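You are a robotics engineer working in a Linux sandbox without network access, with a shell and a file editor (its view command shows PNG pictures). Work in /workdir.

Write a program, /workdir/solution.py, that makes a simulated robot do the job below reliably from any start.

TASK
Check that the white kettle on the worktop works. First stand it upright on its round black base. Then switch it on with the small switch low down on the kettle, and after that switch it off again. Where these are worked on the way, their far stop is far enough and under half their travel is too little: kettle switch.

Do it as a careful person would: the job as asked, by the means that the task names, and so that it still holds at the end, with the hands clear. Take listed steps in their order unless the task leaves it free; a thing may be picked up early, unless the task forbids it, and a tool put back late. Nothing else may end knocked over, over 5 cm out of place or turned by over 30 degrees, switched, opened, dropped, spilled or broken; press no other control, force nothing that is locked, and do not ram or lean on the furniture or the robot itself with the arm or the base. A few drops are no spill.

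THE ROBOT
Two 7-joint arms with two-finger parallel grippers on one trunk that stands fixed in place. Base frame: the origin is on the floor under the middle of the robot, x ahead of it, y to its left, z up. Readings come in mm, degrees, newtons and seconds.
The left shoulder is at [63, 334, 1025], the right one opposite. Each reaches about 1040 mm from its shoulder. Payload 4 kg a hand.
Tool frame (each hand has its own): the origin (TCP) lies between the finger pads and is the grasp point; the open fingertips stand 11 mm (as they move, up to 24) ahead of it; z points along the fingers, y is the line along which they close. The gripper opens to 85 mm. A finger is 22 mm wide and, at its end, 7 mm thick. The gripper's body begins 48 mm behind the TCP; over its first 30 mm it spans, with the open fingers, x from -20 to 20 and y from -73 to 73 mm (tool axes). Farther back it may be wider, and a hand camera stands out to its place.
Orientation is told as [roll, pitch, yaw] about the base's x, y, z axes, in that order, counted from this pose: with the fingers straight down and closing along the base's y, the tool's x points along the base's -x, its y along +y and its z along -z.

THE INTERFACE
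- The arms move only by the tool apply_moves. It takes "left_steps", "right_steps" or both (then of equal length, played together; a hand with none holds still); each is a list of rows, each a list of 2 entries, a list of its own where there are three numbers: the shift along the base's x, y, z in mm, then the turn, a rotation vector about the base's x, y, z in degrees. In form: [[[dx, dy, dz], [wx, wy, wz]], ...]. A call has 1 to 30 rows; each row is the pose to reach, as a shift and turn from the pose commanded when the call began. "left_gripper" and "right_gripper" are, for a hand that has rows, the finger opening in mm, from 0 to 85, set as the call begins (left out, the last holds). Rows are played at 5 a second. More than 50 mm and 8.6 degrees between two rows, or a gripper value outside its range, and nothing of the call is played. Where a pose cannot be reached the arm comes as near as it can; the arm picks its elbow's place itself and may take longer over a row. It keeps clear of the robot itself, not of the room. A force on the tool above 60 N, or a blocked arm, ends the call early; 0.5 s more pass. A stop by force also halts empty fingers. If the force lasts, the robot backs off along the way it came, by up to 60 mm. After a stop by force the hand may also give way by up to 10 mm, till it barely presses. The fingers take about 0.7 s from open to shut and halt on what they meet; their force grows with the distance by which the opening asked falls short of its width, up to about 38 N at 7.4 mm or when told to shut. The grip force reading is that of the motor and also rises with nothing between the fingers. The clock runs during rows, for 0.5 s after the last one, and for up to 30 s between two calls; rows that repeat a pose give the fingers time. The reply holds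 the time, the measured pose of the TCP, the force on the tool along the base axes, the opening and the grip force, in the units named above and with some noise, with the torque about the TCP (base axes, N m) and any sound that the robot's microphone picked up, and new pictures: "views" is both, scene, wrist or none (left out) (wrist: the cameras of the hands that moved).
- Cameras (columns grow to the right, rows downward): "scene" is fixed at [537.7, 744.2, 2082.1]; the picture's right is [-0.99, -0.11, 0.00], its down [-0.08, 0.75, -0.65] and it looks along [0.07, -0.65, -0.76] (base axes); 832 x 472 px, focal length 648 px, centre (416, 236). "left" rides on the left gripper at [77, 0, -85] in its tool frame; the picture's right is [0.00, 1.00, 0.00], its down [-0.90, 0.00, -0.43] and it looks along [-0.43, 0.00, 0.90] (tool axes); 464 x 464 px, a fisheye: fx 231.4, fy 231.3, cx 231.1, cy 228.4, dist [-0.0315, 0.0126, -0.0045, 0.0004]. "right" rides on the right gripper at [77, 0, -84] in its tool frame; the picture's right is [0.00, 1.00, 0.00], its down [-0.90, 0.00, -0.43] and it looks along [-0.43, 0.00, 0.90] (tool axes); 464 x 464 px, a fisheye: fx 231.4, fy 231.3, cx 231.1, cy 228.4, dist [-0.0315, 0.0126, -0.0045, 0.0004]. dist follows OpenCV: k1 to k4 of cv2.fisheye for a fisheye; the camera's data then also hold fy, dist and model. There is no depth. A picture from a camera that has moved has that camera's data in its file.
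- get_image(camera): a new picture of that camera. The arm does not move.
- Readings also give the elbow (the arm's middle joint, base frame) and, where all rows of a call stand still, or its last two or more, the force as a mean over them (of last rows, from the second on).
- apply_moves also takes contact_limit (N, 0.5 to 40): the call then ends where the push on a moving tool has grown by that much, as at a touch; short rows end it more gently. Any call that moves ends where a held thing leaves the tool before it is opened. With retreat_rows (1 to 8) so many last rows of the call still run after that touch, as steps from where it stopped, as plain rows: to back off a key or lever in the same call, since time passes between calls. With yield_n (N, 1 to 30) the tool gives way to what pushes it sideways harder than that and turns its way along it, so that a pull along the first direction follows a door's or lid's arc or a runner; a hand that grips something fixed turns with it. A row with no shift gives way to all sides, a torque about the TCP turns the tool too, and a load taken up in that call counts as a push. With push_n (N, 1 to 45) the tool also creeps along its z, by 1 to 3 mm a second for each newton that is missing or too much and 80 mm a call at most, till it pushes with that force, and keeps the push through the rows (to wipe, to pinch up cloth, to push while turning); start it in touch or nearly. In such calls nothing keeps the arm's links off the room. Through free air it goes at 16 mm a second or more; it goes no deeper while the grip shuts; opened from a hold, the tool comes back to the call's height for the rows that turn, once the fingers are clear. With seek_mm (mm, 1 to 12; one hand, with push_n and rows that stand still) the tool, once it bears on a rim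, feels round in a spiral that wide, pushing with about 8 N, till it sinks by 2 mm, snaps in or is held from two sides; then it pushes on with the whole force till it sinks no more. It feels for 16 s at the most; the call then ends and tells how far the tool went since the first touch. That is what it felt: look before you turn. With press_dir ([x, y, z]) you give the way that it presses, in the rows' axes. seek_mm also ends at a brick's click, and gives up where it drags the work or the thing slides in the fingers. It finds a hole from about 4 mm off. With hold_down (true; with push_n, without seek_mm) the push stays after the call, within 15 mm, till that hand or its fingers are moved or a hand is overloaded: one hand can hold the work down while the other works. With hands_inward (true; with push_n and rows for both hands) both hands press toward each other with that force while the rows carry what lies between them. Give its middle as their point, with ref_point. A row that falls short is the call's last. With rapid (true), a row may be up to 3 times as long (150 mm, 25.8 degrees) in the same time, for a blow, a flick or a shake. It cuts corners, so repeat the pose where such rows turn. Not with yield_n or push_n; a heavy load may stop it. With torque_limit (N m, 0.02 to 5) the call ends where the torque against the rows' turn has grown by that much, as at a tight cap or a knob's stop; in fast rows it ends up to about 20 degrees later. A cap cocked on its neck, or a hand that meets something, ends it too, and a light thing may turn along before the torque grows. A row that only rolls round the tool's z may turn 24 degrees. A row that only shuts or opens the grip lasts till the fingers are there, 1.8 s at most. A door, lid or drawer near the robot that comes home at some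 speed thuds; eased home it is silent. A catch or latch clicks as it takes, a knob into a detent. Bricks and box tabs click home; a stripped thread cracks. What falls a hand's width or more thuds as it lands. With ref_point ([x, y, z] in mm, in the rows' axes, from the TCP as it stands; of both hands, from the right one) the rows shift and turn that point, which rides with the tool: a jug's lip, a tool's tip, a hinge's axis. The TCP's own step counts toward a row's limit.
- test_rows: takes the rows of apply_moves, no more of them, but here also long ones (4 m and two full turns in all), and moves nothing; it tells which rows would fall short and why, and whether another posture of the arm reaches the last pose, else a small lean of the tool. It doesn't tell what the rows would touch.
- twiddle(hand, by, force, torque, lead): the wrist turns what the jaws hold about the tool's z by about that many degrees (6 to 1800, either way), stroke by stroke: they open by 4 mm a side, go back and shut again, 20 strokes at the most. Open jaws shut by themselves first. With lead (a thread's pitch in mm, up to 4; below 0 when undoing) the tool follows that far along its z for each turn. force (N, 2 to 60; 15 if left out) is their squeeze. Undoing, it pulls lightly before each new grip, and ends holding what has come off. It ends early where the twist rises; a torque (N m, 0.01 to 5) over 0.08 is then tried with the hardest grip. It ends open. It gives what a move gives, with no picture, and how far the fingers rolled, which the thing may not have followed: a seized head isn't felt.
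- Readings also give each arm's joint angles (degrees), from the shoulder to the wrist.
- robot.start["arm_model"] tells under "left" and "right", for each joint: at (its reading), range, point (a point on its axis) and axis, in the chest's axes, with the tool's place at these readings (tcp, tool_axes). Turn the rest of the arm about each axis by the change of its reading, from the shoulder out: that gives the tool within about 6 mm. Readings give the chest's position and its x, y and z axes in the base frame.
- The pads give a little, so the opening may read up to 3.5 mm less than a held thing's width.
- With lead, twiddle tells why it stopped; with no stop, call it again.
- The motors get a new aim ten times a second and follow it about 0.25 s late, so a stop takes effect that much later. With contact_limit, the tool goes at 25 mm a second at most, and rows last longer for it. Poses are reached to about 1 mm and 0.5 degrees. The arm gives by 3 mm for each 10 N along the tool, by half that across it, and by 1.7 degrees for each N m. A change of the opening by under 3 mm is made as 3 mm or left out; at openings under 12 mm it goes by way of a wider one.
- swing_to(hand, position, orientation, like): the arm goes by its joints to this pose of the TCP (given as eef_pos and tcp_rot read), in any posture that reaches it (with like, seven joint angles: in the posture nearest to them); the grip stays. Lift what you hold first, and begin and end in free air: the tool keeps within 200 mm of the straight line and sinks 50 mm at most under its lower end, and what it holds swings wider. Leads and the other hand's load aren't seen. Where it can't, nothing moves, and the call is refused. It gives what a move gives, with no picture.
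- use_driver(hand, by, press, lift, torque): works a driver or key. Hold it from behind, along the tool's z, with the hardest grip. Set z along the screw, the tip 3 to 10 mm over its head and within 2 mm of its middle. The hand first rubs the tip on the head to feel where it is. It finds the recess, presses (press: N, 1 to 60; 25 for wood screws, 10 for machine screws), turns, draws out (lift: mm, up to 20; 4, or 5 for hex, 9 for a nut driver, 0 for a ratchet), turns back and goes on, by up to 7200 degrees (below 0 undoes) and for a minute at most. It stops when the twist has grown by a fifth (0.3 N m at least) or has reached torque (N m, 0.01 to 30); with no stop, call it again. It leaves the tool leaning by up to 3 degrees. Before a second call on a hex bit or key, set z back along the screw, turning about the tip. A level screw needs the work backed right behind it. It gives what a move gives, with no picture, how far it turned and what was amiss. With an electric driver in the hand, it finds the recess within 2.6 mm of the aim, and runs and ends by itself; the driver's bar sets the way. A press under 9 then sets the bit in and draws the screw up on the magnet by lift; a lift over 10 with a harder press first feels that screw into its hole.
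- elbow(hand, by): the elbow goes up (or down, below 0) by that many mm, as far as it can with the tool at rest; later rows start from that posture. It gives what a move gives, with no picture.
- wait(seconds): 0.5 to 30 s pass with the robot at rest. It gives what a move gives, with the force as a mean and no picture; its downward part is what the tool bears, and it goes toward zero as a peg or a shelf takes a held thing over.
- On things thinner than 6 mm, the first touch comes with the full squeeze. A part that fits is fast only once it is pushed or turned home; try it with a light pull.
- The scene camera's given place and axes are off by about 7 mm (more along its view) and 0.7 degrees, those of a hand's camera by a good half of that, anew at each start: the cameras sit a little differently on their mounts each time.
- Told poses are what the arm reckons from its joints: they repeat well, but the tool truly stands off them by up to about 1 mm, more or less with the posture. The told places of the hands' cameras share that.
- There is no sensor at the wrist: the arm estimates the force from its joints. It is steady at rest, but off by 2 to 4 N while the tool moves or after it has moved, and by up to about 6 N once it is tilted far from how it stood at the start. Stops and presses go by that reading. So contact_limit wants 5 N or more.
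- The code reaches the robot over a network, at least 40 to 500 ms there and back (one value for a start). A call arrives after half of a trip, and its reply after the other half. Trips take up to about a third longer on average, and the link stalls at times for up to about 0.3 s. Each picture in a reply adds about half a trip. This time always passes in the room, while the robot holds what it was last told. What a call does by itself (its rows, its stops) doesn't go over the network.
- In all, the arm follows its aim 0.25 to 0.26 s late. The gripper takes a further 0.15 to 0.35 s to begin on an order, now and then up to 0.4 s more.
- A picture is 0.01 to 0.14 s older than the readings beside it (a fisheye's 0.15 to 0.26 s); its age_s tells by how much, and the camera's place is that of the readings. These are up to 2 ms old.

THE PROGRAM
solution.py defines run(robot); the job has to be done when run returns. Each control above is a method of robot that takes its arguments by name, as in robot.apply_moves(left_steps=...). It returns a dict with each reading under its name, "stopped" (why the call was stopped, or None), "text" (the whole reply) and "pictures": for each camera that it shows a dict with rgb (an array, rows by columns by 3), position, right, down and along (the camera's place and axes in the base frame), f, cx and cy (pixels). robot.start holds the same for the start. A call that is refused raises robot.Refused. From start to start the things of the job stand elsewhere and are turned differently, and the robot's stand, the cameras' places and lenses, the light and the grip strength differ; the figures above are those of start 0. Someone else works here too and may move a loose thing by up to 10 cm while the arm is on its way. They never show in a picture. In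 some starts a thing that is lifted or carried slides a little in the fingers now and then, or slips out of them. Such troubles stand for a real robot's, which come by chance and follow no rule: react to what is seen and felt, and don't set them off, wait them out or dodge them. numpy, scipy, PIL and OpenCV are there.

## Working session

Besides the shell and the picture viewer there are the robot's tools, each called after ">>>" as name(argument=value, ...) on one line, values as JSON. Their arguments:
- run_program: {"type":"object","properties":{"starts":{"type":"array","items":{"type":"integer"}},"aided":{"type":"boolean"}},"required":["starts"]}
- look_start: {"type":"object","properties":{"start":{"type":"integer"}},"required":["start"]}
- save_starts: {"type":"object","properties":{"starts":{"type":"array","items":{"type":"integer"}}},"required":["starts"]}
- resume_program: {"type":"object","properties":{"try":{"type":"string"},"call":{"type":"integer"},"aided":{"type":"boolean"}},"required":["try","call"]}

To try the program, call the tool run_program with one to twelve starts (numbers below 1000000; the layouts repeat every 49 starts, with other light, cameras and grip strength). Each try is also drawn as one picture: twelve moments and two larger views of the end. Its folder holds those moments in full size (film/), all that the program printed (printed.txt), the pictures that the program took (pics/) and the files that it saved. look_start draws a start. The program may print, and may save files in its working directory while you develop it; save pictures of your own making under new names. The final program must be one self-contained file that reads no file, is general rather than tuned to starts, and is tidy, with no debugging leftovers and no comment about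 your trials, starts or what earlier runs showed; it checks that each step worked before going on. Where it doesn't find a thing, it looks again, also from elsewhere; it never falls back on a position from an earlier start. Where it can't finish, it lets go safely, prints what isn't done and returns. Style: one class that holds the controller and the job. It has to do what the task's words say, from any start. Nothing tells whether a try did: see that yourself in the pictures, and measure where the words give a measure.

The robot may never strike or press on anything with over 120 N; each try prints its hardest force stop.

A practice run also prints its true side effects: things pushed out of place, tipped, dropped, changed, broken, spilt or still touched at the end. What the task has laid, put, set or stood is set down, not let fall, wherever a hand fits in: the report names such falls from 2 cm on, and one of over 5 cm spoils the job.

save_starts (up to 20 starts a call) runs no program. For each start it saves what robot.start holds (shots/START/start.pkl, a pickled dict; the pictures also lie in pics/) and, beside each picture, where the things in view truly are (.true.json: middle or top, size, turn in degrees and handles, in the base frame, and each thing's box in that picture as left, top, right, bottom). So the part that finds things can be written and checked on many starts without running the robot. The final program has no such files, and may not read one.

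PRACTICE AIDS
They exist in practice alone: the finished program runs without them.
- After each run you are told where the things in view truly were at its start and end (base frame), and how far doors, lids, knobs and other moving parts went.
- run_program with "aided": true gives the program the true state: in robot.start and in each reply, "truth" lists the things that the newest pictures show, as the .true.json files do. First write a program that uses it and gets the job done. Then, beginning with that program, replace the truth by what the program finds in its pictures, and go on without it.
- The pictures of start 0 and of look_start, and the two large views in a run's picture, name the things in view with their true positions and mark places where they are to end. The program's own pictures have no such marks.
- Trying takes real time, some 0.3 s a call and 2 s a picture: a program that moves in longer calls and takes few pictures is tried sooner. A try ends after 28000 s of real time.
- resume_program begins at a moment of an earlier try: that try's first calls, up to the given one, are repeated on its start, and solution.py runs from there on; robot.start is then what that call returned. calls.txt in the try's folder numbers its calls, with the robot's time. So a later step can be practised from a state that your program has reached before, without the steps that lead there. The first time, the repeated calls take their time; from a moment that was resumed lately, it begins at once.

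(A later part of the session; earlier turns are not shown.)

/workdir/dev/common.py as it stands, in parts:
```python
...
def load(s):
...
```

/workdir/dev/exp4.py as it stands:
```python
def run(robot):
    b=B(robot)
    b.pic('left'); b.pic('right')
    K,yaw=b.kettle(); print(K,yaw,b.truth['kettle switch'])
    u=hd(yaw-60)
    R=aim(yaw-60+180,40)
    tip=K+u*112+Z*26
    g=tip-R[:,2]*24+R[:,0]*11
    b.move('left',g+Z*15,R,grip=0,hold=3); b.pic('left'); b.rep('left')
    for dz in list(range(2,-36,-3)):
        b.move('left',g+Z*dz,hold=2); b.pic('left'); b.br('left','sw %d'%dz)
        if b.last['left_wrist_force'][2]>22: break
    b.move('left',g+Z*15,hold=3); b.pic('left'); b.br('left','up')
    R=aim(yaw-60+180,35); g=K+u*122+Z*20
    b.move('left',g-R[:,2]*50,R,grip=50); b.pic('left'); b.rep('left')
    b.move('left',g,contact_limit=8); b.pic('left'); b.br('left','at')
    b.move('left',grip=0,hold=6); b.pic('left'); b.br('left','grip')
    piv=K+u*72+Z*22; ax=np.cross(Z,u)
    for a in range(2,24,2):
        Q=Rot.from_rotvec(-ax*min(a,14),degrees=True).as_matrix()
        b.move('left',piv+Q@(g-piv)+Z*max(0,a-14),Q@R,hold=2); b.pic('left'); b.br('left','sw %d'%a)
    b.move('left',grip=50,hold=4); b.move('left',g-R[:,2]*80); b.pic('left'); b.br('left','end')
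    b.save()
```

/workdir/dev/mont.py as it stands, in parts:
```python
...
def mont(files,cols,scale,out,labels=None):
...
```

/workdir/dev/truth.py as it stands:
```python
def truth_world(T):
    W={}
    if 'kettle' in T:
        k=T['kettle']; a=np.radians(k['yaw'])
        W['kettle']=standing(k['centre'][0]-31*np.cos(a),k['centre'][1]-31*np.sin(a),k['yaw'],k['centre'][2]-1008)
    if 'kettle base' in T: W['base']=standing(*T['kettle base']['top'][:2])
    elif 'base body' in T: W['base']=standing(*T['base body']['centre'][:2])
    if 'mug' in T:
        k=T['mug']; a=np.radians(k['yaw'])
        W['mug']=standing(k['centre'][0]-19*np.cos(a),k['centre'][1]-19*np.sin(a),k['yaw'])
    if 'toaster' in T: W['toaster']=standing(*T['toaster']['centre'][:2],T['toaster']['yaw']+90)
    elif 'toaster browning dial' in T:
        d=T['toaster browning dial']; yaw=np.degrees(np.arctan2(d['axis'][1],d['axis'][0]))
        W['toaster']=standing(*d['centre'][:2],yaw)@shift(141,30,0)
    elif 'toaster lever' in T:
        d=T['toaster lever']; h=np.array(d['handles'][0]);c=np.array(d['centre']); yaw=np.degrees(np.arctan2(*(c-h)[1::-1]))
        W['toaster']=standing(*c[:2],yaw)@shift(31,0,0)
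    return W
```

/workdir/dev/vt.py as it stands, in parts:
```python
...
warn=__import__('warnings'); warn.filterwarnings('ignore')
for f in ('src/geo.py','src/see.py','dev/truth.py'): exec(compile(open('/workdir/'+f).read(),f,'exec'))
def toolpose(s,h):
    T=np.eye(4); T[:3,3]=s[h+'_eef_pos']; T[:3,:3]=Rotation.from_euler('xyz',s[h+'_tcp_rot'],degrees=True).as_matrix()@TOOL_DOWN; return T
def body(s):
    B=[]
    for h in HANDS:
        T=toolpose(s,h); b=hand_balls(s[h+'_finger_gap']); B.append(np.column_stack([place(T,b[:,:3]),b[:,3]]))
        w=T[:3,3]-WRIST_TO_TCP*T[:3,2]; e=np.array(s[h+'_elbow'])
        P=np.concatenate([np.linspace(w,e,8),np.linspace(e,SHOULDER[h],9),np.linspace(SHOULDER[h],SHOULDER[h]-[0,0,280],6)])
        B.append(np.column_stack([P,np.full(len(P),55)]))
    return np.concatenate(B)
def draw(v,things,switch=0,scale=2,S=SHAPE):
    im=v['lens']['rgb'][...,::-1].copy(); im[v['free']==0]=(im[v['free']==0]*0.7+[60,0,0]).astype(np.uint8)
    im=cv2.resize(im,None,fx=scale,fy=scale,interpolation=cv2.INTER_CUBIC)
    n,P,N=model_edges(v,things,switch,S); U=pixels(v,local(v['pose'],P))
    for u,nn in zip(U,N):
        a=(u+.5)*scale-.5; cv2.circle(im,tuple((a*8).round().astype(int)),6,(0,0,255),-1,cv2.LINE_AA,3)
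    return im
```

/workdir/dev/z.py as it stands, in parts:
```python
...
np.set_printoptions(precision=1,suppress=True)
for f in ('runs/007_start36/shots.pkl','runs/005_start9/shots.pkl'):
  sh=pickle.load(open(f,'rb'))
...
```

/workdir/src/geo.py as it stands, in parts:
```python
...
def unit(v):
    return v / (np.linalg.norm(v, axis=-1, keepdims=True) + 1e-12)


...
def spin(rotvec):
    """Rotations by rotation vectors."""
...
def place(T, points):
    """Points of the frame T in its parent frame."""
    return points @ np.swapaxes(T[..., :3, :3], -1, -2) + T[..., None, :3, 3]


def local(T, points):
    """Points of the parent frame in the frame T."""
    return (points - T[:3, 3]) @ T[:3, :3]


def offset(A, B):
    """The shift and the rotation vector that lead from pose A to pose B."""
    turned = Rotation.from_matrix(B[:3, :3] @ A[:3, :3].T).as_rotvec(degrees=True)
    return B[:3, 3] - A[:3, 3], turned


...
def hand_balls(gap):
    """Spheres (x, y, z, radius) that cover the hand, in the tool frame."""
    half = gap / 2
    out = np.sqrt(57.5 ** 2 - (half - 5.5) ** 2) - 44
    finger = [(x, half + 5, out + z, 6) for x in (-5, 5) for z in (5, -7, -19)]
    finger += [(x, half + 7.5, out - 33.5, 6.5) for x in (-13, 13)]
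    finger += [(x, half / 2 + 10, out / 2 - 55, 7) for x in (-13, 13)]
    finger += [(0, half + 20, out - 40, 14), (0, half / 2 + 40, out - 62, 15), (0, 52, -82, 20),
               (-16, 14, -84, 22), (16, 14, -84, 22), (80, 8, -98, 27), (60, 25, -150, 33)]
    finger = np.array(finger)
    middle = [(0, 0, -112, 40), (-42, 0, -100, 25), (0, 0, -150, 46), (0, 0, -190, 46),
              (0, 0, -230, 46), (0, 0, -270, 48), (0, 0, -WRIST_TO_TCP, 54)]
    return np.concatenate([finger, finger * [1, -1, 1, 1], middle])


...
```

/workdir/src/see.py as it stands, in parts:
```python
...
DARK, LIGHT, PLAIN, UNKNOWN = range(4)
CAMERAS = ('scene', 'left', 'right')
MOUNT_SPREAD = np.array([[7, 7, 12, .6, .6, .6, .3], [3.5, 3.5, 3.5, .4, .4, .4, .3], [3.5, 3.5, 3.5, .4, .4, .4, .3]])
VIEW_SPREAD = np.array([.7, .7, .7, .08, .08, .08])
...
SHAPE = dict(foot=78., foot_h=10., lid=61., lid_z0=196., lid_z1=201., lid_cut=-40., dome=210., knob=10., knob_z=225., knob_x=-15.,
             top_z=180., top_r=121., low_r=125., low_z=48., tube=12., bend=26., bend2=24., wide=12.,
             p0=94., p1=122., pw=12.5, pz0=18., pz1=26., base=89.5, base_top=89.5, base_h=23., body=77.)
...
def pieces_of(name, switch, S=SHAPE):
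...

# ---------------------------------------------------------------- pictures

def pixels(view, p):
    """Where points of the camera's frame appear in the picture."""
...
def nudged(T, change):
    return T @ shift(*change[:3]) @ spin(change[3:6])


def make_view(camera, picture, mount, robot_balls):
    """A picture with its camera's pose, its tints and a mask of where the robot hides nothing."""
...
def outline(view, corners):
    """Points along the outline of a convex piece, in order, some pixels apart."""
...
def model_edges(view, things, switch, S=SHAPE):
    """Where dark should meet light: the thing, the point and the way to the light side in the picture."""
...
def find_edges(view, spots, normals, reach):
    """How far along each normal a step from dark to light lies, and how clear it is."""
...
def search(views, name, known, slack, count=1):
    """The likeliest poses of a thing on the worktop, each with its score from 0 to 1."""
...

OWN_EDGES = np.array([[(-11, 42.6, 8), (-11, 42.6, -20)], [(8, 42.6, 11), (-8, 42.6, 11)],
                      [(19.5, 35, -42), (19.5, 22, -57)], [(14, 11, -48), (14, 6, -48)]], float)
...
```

```bash
cd /workdir; python3 - <<'E'
s=open('src/see.py').read()
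s=s[:s.index('OWN_EDGES =')]+'''OWN_EDGES = np.array([[(-11, 42.6, -18), (-11, 42.6, 7)], [(-8, 42.6, 11), (8, 42.6, 11)], [(11, 44, 11), (11, 47.5, 11)],
                      [(19.5, 19.5, -55.4), (19.5, 28.9, -46)], [(14, 7.5, -48.3), (14, 11.5, -48.3)]], float)


def own_edges(view):
    """Points on the outline of the open hand in its own camera, and the way to the light side."""
    points, normals = [np.zeros((0, 3))], [np.zeros((0, 2))]
    for side in (1, -1) if 'open hand' in view else ():
        for ends in OWN_EDGES * (1, side, 1):
            points.append(place(view['open hand'], np.linspace(*ends, 6)))
            along = unit(np.gradient(pixels(view, local(view['pose'], points[-1])), axis=0))
            normals.append(along[:, ::-1] * (side, -side))
    return np.concatenate(points), np.concatenate(normals)


def edge_errors(view, things, switch, reach, bloom, S=SHAPE):
    """How far the edges in a picture lie from the model's, and how that changes with the poses."""
    names, points, normals = model_edges(view, things, switch, S)
    own_points, own_normals = own_edges(view)
    names = np.append(names, ['hand'] * len(own_points))
    points, normals = np.concatenate([points, own_points]), np.concatenate([normals, own_normals])
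    if not len(points):
        return None
    p = local(view['pose'], points)
    spots = pixels(view, p)
    error, clear = find_edges(view, spots, normals, reach)
    slope = np.stack([((pixels(view, p + 0.1 * step) - spots) * normals).sum(1) * 10 for step in np.eye(3)], -1)
    return {'names': names, 'error': error - bloom, 'clear': clear, 'points': points,
            'spread': np.hypot(0.6, 0.6 * np.linalg.norm(slope, axis=1)),
            'by camera': -np.column_stack([slope, np.radians(np.cross(p, slope))]),
            'by point': slope @ view['pose'][:3, :3].T}


def refine(views, things, calibration, freedom, switch=0., reaches=(9, 6, 4, 3), S=SHAPE):
    """Fits the poses of the things named in freedom, and the cameras' mounts, to the edges in the views.

    freedom gives the spread of each thing's height and tilt. Returns the things, the calibration and,
    for each thing, the share of its edges that were found and how many were looked for.
    """
    things, first = dict(things), dict(things)
    mounts, trust = calibration['mounts'].copy(), calibration['trust']
    slips = np.zeros((len(views), 6))
    slot = {name: 21 + slips.size + 6 * i for i, name in enumerate(freedom)}
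    size = 21 + slips.size + 6 * len(slot)
    prior = np.zeros((size, size))
    prior[:21, :21] = trust
    spreads = [VIEW_SPREAD] * len(views) + [(30, 30, rise, tilt, tilt, 0.1 if name == 'base' else 15)
                                            for name, (rise, tilt) in freedom.items()]
    prior[21:, 21:] = np.diag(np.concatenate(spreads) ** -2.)
    for reach in reaches:
        rows, found = [np.zeros((0, size))], []
        for i, view in enumerate(views):
            camera = CAMERAS.index(view['camera'])
            view['pose'] = nudged(view['told'], mounts[camera, :6] + slips[i])
            edges = view['edges'] = edge_errors(view, things, switch, reach, mounts[camera, 6], S)
            if edges is None:
                continue
            J = np.zeros((len(edges['error']), size))
            J[:, 7 * camera:7 * camera + 6], J[:, 7 * camera + 6] = edges['by camera'], 1
            on_hand = edges['names'] == 'hand'
            J[~on_hand, 21 + 6 * i:27 + 6 * i] = edges['by camera'][~on_hand]
            for name, at in slot.items():
                mine = edges['names'] == name
                lever, slope = edges['points'][mine] - things[name][:3, 3], edges['by point'][mine]
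                J[mine, at:at + 6] = np.column_stack([slope, np.radians(np.cross(lever, slope))])
            rows.append(J)
            found.append(edges)
        if not found:
            return things, calibration, {name: (0., 0) for name in slot}
        J = np.concatenate(rows)
        names, error, clear, spread = (np.concatenate([edges[key] for edges in found]) for key in ('names', 'error', 'clear', 'spread'))
        drift = np.concatenate([(mounts - calibration['mounts']).ravel(), slips.ravel()] +
                               [np.concatenate(offset(first[name], things[name])) for name in slot])
        step = np.zeros(size)
        for scale in np.geomspace(reach / 2, max(reach / 6, 0.7), 8):
            weight = 0.5 * clear / spread ** 2 / (1 + ((error - J @ step) / (spread * scale * 1.5)) ** 2) ** 2
            information = prior + J.T @ (weight[:, None] * J)
            step = np.linalg.solve(information, J.T @ (weight * error) - prior @ drift)
        mounts += step[:21].reshape(3, 7)
        slips += step[21:21 + slips.size].reshape(-1, 6)
        for name, at in slot.items():
            moved = spin(step[at + 3:at + 6]) @ things[name]
            moved[:3, 3] = things[name][:3, 3] + step[at:at + 3]
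            things[name] = moved
    matched = clear * (abs(error - J @ step) < 1.5 * spread)
    quality = {name: (matched[names == name].sum() / max((names == name).sum(), 1), (names == name).sum()) for name in slot}
    learnt = np.linalg.inv(np.linalg.inv(information)[:21, :21])
    trust = 0.85 * learnt + 0.15 * np.diag(MOUNT_SPREAD.ravel() ** -2.)
    return things, {'mounts': mounts, 'trust': trust}, quality


def fresh_calibration():
    return {'mounts': np.zeros((3, 7)), 'trust': np.diag(MOUNT_SPREAD.ravel() ** -2.)}
'''
open('src/see.py','w').write(s)
s=open('src/geo.py').read()
s=s.replace("(-16, 14, -84, 22),","(-8, 7, -57, 9), (8, 7, -57, 9), (-16, 14, -84, 22),")
open('src/geo.py','w').write(s)
E
cat >> dev/vt.py <<'E'
def mkviews(items,cal):
    V=[]
    for c,p,r in items:
        v=make_view(c,p,cal['mounts'][CAMERAS.index(c)],body(r))
        if c!='scene' and r[c+'_finger_gap']>84: v['open hand']=toolpose(r,c)
        V.append(v)
    return V
def err(A,B):
    d,w=offset(B,A); return np.r_[d,w].round(1)
E
cat > /tmp/v.py <<'E'
exec(open('dev/vt.py').read())
np.set_printoptions(suppress=True,linewidth=200)
for s in (30,2,37,21,14,43,7,5,25,27,19,41):
    S=pickle.load(open(f'runs/010_start{s}/shots.pkl','rb')); cal=fresh_calibration()
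    t=time.time(); V=mkviews([(c,p,r) for c,p,T,r in S],cal); W=truth_world(S[-1][2]); t1=time.time()
    th={}; out=[]
    for n in ('kettle','base','toaster','mug'):
        f=search(V[3:],n,th,{'scene':16,'left':8,'right':8},2); th[n]=f[0][0]
        out.append(f"{n} {f[0][1]:.2f}/{f[1][1]:.2f} {err(th[n],W[n])[[0,1,5]] if n in W else th[n][:2,3]}")
    t2=time.time()
    th,cal,q=refine(V,th,cal,{'kettle':(.5,.2),'base':(1,.7)})
    print(s,*out); print('    ',err(th['kettle'],W['kettle']),err(th['base'],W['base'])[:3],{k:(round(a,2),int(b)) for k,(a,b) in q.items()},round(t1-t,1),round(t2-t1,1),round(time.time()-t2,1))
E
python3 /tmp/v.py
```

```text
30 kettle 0.42/0.41 [-140.1 -825.8   20. ] base 0.67/0.40 [-12. -12.   0.] toaster 0.63/0.58 [ 904. -220.] mug 0.65/0.61 [  -36.2 -1048.4   -63. ]
     [-149.3 -829.7   -0.     0.    -0.    20. ] [ 4.4 -0.3  0.1] {'kettle': (np.float64(0.01), 103), 'base': (np.float64(0.79), 338)} 0.1 3.2 0.2
2 kettle 0.63/0.39 [ 4.3 -6.5  4. ] base 0.74/0.63 [ 0. -4.  0.] toaster 0.83/0.59 [12.3  4.5  0.9] mug 0.67/0.63 [ 161.6 -269.1   95. ]
     [ 0.5 -0.2 -0.6 -0.  -0.1  0. ] [-1.3 -1.   1.1] {'kettle': (np.float64(0.72), 319), 'base': (np.float64(0.82), 356)} 0.1 3.1 0.2
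37 kettle 0.62/0.56 [-6.3 -0.3  2. ] base 0.69/0.52 [-4. -6.  0.] toaster 0.85/0.60 [ 908. -204.] mug 0.61/0.59 [ 123.5 -226.7 -107. ]
     [-1.9  1.4 -0.1 -0.1 -0.1 -1.3] [-3.1 -0.3  0.6] {'kettle': (np.float64(0.76), 308), 'base': (np.float64(0.87), 249)} 0.1 3.2 0.2
21 kettle 0.53/0.41 [ 5.   4.1 -2. ] base 0.78/0.52 [-2. -3.  0.] toaster 0.84/0.59 [ 2.2 -0.1 -2. ] mug 0.66/0.59 [   9.6 -284.3 -116. ]
     [-0.7  3.2 -0.1  0.1  0.1 -0.6] [-2.1 -0.7  0.4] {'kettle': (np.float64(0.69), 341), 'base': (np.float64(0.88), 359)} 0.1 3.3 0.2
14 kettle 0.51/0.46 [ 9.5  3.1 -3. ] base 0.66/0.59 [ 6. -9.  0.] toaster 0.84/0.50 [ 7.1 11.4  1.8] mug 0.64/0.59 [ 141.9 -258.3  174. ]
     [ 1.3 -0.4 -0.5 -0.1 -0.2  1. ] [-3.8 -1.2  0.8] {'kettle': (np.float64(0.78), 386), 'base': (np.float64(0.85), 292)} 0.1 3.4 0.2
43 kettle 0.49/0.46 [ -2.9 -16.    3. ] base 0.62/0.45 [ -1. -15.   0.] toaster 0.73/0.51 [ 2. -8. -1.] mug 0.59/0.53 [824. 196.]
     [ 1.3 -2.6 -0.2 -0.2 -0.2 -0.4] [4.3 0.6 0.6] {'kettle': (np.float64(0.72), 420), 'base': (np.float64(0.47), 261)} 0.1 3.4 0.2
7 kettle 0.40/0.40 [  90.  -577.9 -173. ] base 0.72/0.40 [ 0. -3.  0.] toaster 0.83/0.52 [0.9 0.7 2.3] mug 0.61/0.60 [ -8.6   9.1 122. ]
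     [  80.1 -587.2    0.     0.     0.  -179.3] [-1.8 -1.8 -0.1] {'kettle': (np.float64(0.05), 62), 'base': (np.float64(0.9), 358)} 0.1 3.3 0.2
5 kettle 0.68/0.43 [-7.6 -3.5 -0. ] base 0.75/0.56 [-8. -7.  0.] toaster 0.66/0.56 [-7.2  6.9  1.4] mug 0.65/0.60 [  -0.3 -241.8  -64. ]
     [-2.9 -1.3 -0.  -0.1  0.1  0.4] [-2.1  1.8 -1. ] {'kettle': (np.float64(0.73), 312), 'base': (np.float64(0.71), 297)} 0.1 3.4 0.2
25 kettle 0.53/0.51 [-5.   5.1 -2. ] base 0.73/0.50 [-5.  0.  0.] toaster 0.84/0.57 [ 4.3  9.6 -0.6] mug 0.67/0.59 [  22.  -275.8   59. ]
     [-0.8 -0.3 -0.4 -0.2 -0.1  0.6] [-3.9  0.1  1. ] {'kettle': (np.float64(0.78), 348), 'base': (np.float64(0.89), 242)} 0.1 3.4 0.2
27 kettle 0.60/0.42 [-2.7  5.7 -2. ] base 0.74/0.54 [-2. -1.  0.] toaster 0.85/0.53 [ 5.  4. -1.] mug 0.62/0.61 [ -91.2 -308.  -115. ]
     [ 0.2  1.2 -0.4  0.2 -0.2  0.4] [-2.9  0.4  0.7] {'kettle': (np.float64(0.74), 500), 'base': (np.float64(0.88), 339)} 0.1 3.4 0.2
19 kettle 0.59/0.46 [-0.1  5.2  0. ] base 0.76/0.41 [-4. -4.  0.] toaster 0.83/0.55 [ 0.6  2.3 -0.9] mug 0.62/0.58 [211.5 -59.7  93. ]
     [ 2.6  1.9 -0.2  0.1 -0.   0.6] [-0.6  0.7  0.8] {'kettle': (np.float64(0.82), 308), 'base': (np.float64(0.84), 230)} 0.1 3.3 0.2
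41 kettle 0.49/0.41 [ 0.9  0.8 -4. ] base 0.73/0.50 [  3. -10.   0.] toaster 0.82/0.60 [13.  -4.2  4.3] mug 0.63/0.62 [   5.9 -285.1   58. ]
     [-0.4  2.8 -0.3 -0.1  0.  -0.2] [-2.   0.6  0.8] {'kettle': (np.float64(0.69), 399), 'base': (np.float64(0.92), 317)} 0.1 3.4 0.2
```

```bash
cd /workdir; cat > dev/shapefit.py <<'E'
exec(open('/workdir/dev/vt.py').read())
np.set_printoptions(suppress=True,linewidth=200)
import glob
sets=[]
for f in sorted(glob.glob('runs/010_*/shots.pkl')):
    S=pickle.load(open(f,'rb')); 
    if f.split('/')[1] in('010_start7',): continue
    W=truth_world(S[-1][2])
    if f.split('/')[1] in('010_start43','010_start5'): W.pop('base')
    sets.append([(c,p,r,W,0) for c,p,T,r in S])
def pick(f,ii):
    S=pickle.load(open(f'runs/{f}/shots.pkl','rb'))
    return [(S[i][0],S[i][1],S[i][3],truth_world(S[i][2]),S[i][2].get('kettle switch',{}).get('now',0)) for i in ii if S[i][2]['kettle']['tilt']==0]
def st(s):
    d,T=load(s); return [(c,d['pictures'][c],d,truth_world(T),0) for c in CAMERAS]
sets.append(st(9)+pick('004_start9',(0,1,2,3))+pick('005_start9',(0,13)))
sets.append(st(36)+pick('007_start36',(0,2,11,12,13,14,36))+pick('008_start36',(2,31)))
sets.append(st(42)+pick('011_start42',(0,1,2,4,5)))
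for s in range(0,49,2):
    if s not in (30,2,14,36,42,40): sets.append(st(s))
for extra in sys.argv[1:]: sets+=pickle.load(open(extra,'rb'))
S=dict(SHAPE); keys=list(S); NE=OWN_EDGES.shape[0]*2
data=[]
for st_ in sets:
    cal=fresh_calibration(); data.append([mkviews([x[:3] for x in st_],cal),[x[3:] for x in st_],np.zeros((3,7)),np.zeros((len(st_),6))])
def sdist(v,W,sw,S,names,ids,targets):
    out=np.zeros(len(names))
    for n in ('kettle','base'):
        if n not in W: continue
        P=pieces_of(n,sw,S)
        for i in np.unique(ids[names==n]):
            m=np.where((names==n)&(ids==i))[0]; key=P[i][1].tobytes()
            c=v.setdefault('cache',{})
            if key not in c:
                e=outline(v,place(W[n],P[i][1])); poly=pixels(v,local(v['pose'],e)).astype(np.float32)
                c[key]=[-cv2.pointPolygonTest(poly,tuple(map(float,targets[j])),True)*(1 if P[i][0]==DARK else -1) for j in m]
            out[m]=c[key]
    return out
for it,reach in enumerate((10,8,5,4,3,3,3,3)):
    H=np.diag([1/3.**2]*len(keys)+[1/1.5**2]*NE); g=-H@np.r_[[S[k]-SHAPE[k] for k in keys],np.zeros(NE)]; back=[]; res=[]
    for V,TW,mounts,slips in data:
        n=21+slips.size; Js=[];Es=[];Ws=[];Ks=[]
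        for i,(v,(W,sw)) in enumerate(zip(V,TW)):
            c=CAMERAS.index(v['camera']); v['pose']=nudged(v['told'],mounts[c,:6]+slips[i]); v['cache']={}
            e=edge_errors(v,W,sw,reach,mounts[c,6],S)
            if e is None: continue
            N=len(e['error']); hand=e['names']=='hand'; J=np.zeros((N,n)); J[:,7*c:7*c+6]=e['by camera']; J[:,7*c+6]=1; J[~hand,21+6*i:27+6*i]=e['by camera'][~hand]
            K=np.zeros((N,len(keys)+NE))
            if it>=2:
                nm=e['names'][~hand]; tg=pixels(v,local(v['pose'],e['points'][~hand])); d0=sdist(v,W,sw,S,nm,v['ids'],tg)
                for j,k in enumerate(keys): K[~hand,j]=-(sdist(v,W,sw,{**S,k:S[k]+1},nm,v['ids'],tg)-d0)
                if hand.any():
                    bp=e['by point'][hand]@v['open hand'][:3,:3]; t=np.linspace(0,1,6)
                    for q in range(len(bp)):
                        side=1 if q<len(bp)/2 else -1; seg=(q//6)%len(OWN_EDGES); ax=(1,1,2,1,2)[seg]; sl=bp[q,ax]*(side if ax==1 else 1)
                        K[N-len(bp)+q,len(keys)+2*seg]=sl*(1-t[q%6]); K[N-len(bp)+q,len(keys)+2*seg+1]=sl*t[q%6]
            Js.append(J);Ks.append(K);Es.append(e['error']);Ws.append(np.c_[e['clear'],e['spread']])
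        J,K,E_,Wt=map(np.concatenate,(Js,Ks,Es,Ws))
        pr=np.diag(np.r_[MOUNT_SPREAD.ravel(),np.tile(VIEW_SPREAD,len(V))]**-2.); dr=np.r_[mounts.ravel(),slips.ravel()]; x=np.zeros(n)
        for sc in np.geomspace(reach/2,max(reach/4,1),6):
            w=.5*Wt[:,0]/Wt[:,1]**2/(1+((E_-J@x)/(Wt[:,1]*sc*1.5))**2)**2
            A=pr+J.T@(w[:,None]*J); b=J.T@(w*E_)-pr@dr; x=np.linalg.solve(A,b)
        B=J.T@(w[:,None]*K); AB=np.linalg.solve(A,B); H+=K.T@(w[:,None]*K)-B.T@AB; g+=K.T@(w*E_)-B.T@x; back.append((x,AB)); res.append(abs(E_-J@x)[Wt[:,0]>.5])
    d=np.linalg.solve(H,g) if it>=2 else np.zeros(len(g))
    for (V,TW,mounts,slips),(x,AB) in zip(data,back):
        x=x-AB@d; mounts+=x[:21].reshape(3,7); slips+=x[21:].reshape(-1,6)
    for k,dd in zip(keys,d): S[k]+=dd
    for seg in range(len(OWN_EDGES)): OWN_EDGES[seg,:,(1,1,2,1,2)[seg]]+=d[len(keys)+2*seg:len(keys)+2*seg+2]
    print(it,np.median(np.concatenate(res)).round(3),flush=True)
sd=np.sqrt(np.diag(np.linalg.inv(H)))
print({k:round(float(S[k]),1) for k in keys}); print(dict(zip(keys,sd.round(1).tolist()))); print(OWN_EDGES.round(1).tolist())
M=np.array([d[2] for d in data]); print(M.mean(0).round(2)); print(M.std(0).round(2))
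ims=[]
for j,ii in ((12,(3,4,7,8)),(13,(3,4)),(11,(3,4))):
    for i in ii: 
        if data[j][0][i]['camera']!='scene': ims.append(draw(data[j][0][i],*data[j][1][i],2,S)[:640,150:780])
mont(ims[:6],3,1,'out/a.png')
E
time python3 dev/shapefit.py
```

```text
0 0.628
1 0.543
2 0.438
3 0.222
4 0.188
5 0.185
6 0.187
7 0.188
{'foot': 77.6, 'foot_h': 16.0, 'lid': 59.0, 'lid_z0': 195.1, 'lid_z1': 200.0, 'lid_cut': -41.8, 'dome': 205.6, 'knob': 11.5, 'knob_z': 221.4, 'knob_x': -12.8, 'top_z': 178.7, 'top_r': 121.9, 'low_r': 126.5, 'low_z': 40.4, 'tube': 11.0, 'bend': 25.7, 'bend2': 33.0, 'wide': 11.4, 'p0': 97.0, 'p1': 125.9, 'pw': 12.6, 'pz0': 19.7, 'pz1': 22.9, 'base': 90.1, 'base_top': 90.2, 'base_h': 21.6, 'body': 78.8}
{'foot': 0.1, 'foot_h': 0.2, 'lid': 0.1, 'lid_z0': 0.2, 'lid_z1': 0.2, 'lid_cut': 0.4, 'dome': 0.3, 'knob': 0.3, 'knob_z': 0.3, 'knob_x': 0.7, 'top_z': 0.2, 'top_r': 0.1, 'low_r': 0.1, 'low_z': 0.2, 'tube': 0.1, 'bend': 0.3, 'bend2': 0.3, 'wide': 0.1, 'p0': 0.4, 'p1': 0.2, 'pw': 0.1, 'pz0': 0.3, 'pz1': 0.3, 'base': 0.1, 'base_top': 0.1, 'base_h': 0.2, 'body': 0.1}
[[[-11.0, 42.5, -18.0], [-11.0, 42.6, 7.0]], [[-8.0, 42.5, 11.0], [8.0, 42.6, 11.0]], [[11.0, 44.0, 7.3], [11.0, 47.5, 7.6]], [[19.5, 23.6, -55.4], [19.5, 32.0, -46.0]], [[14.0, 7.5, -50.5], [14.0, 11.5, -50.5]]]
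[[ 0.05  0.84 -1.49 -0.1   0.08 -0.02 -0.03]
 [ 1.83  0.26 -1.54 -0.08  0.09 -0.01 -0.13]
 [-1.    0.21 -2.01 -0.05  0.15  0.01 -0.13]]
[[4.75 3.51 8.62 0.38 0.35 0.42 0.1 ]
 [2.51 2.41 3.74 0.25 0.21 0.24 0.07]
 [2.86 2.45 5.39 0.22 0.29 0.26 0.08]]
real	0m35.397s
user	0m45.138s
sys	0m0.796s
```

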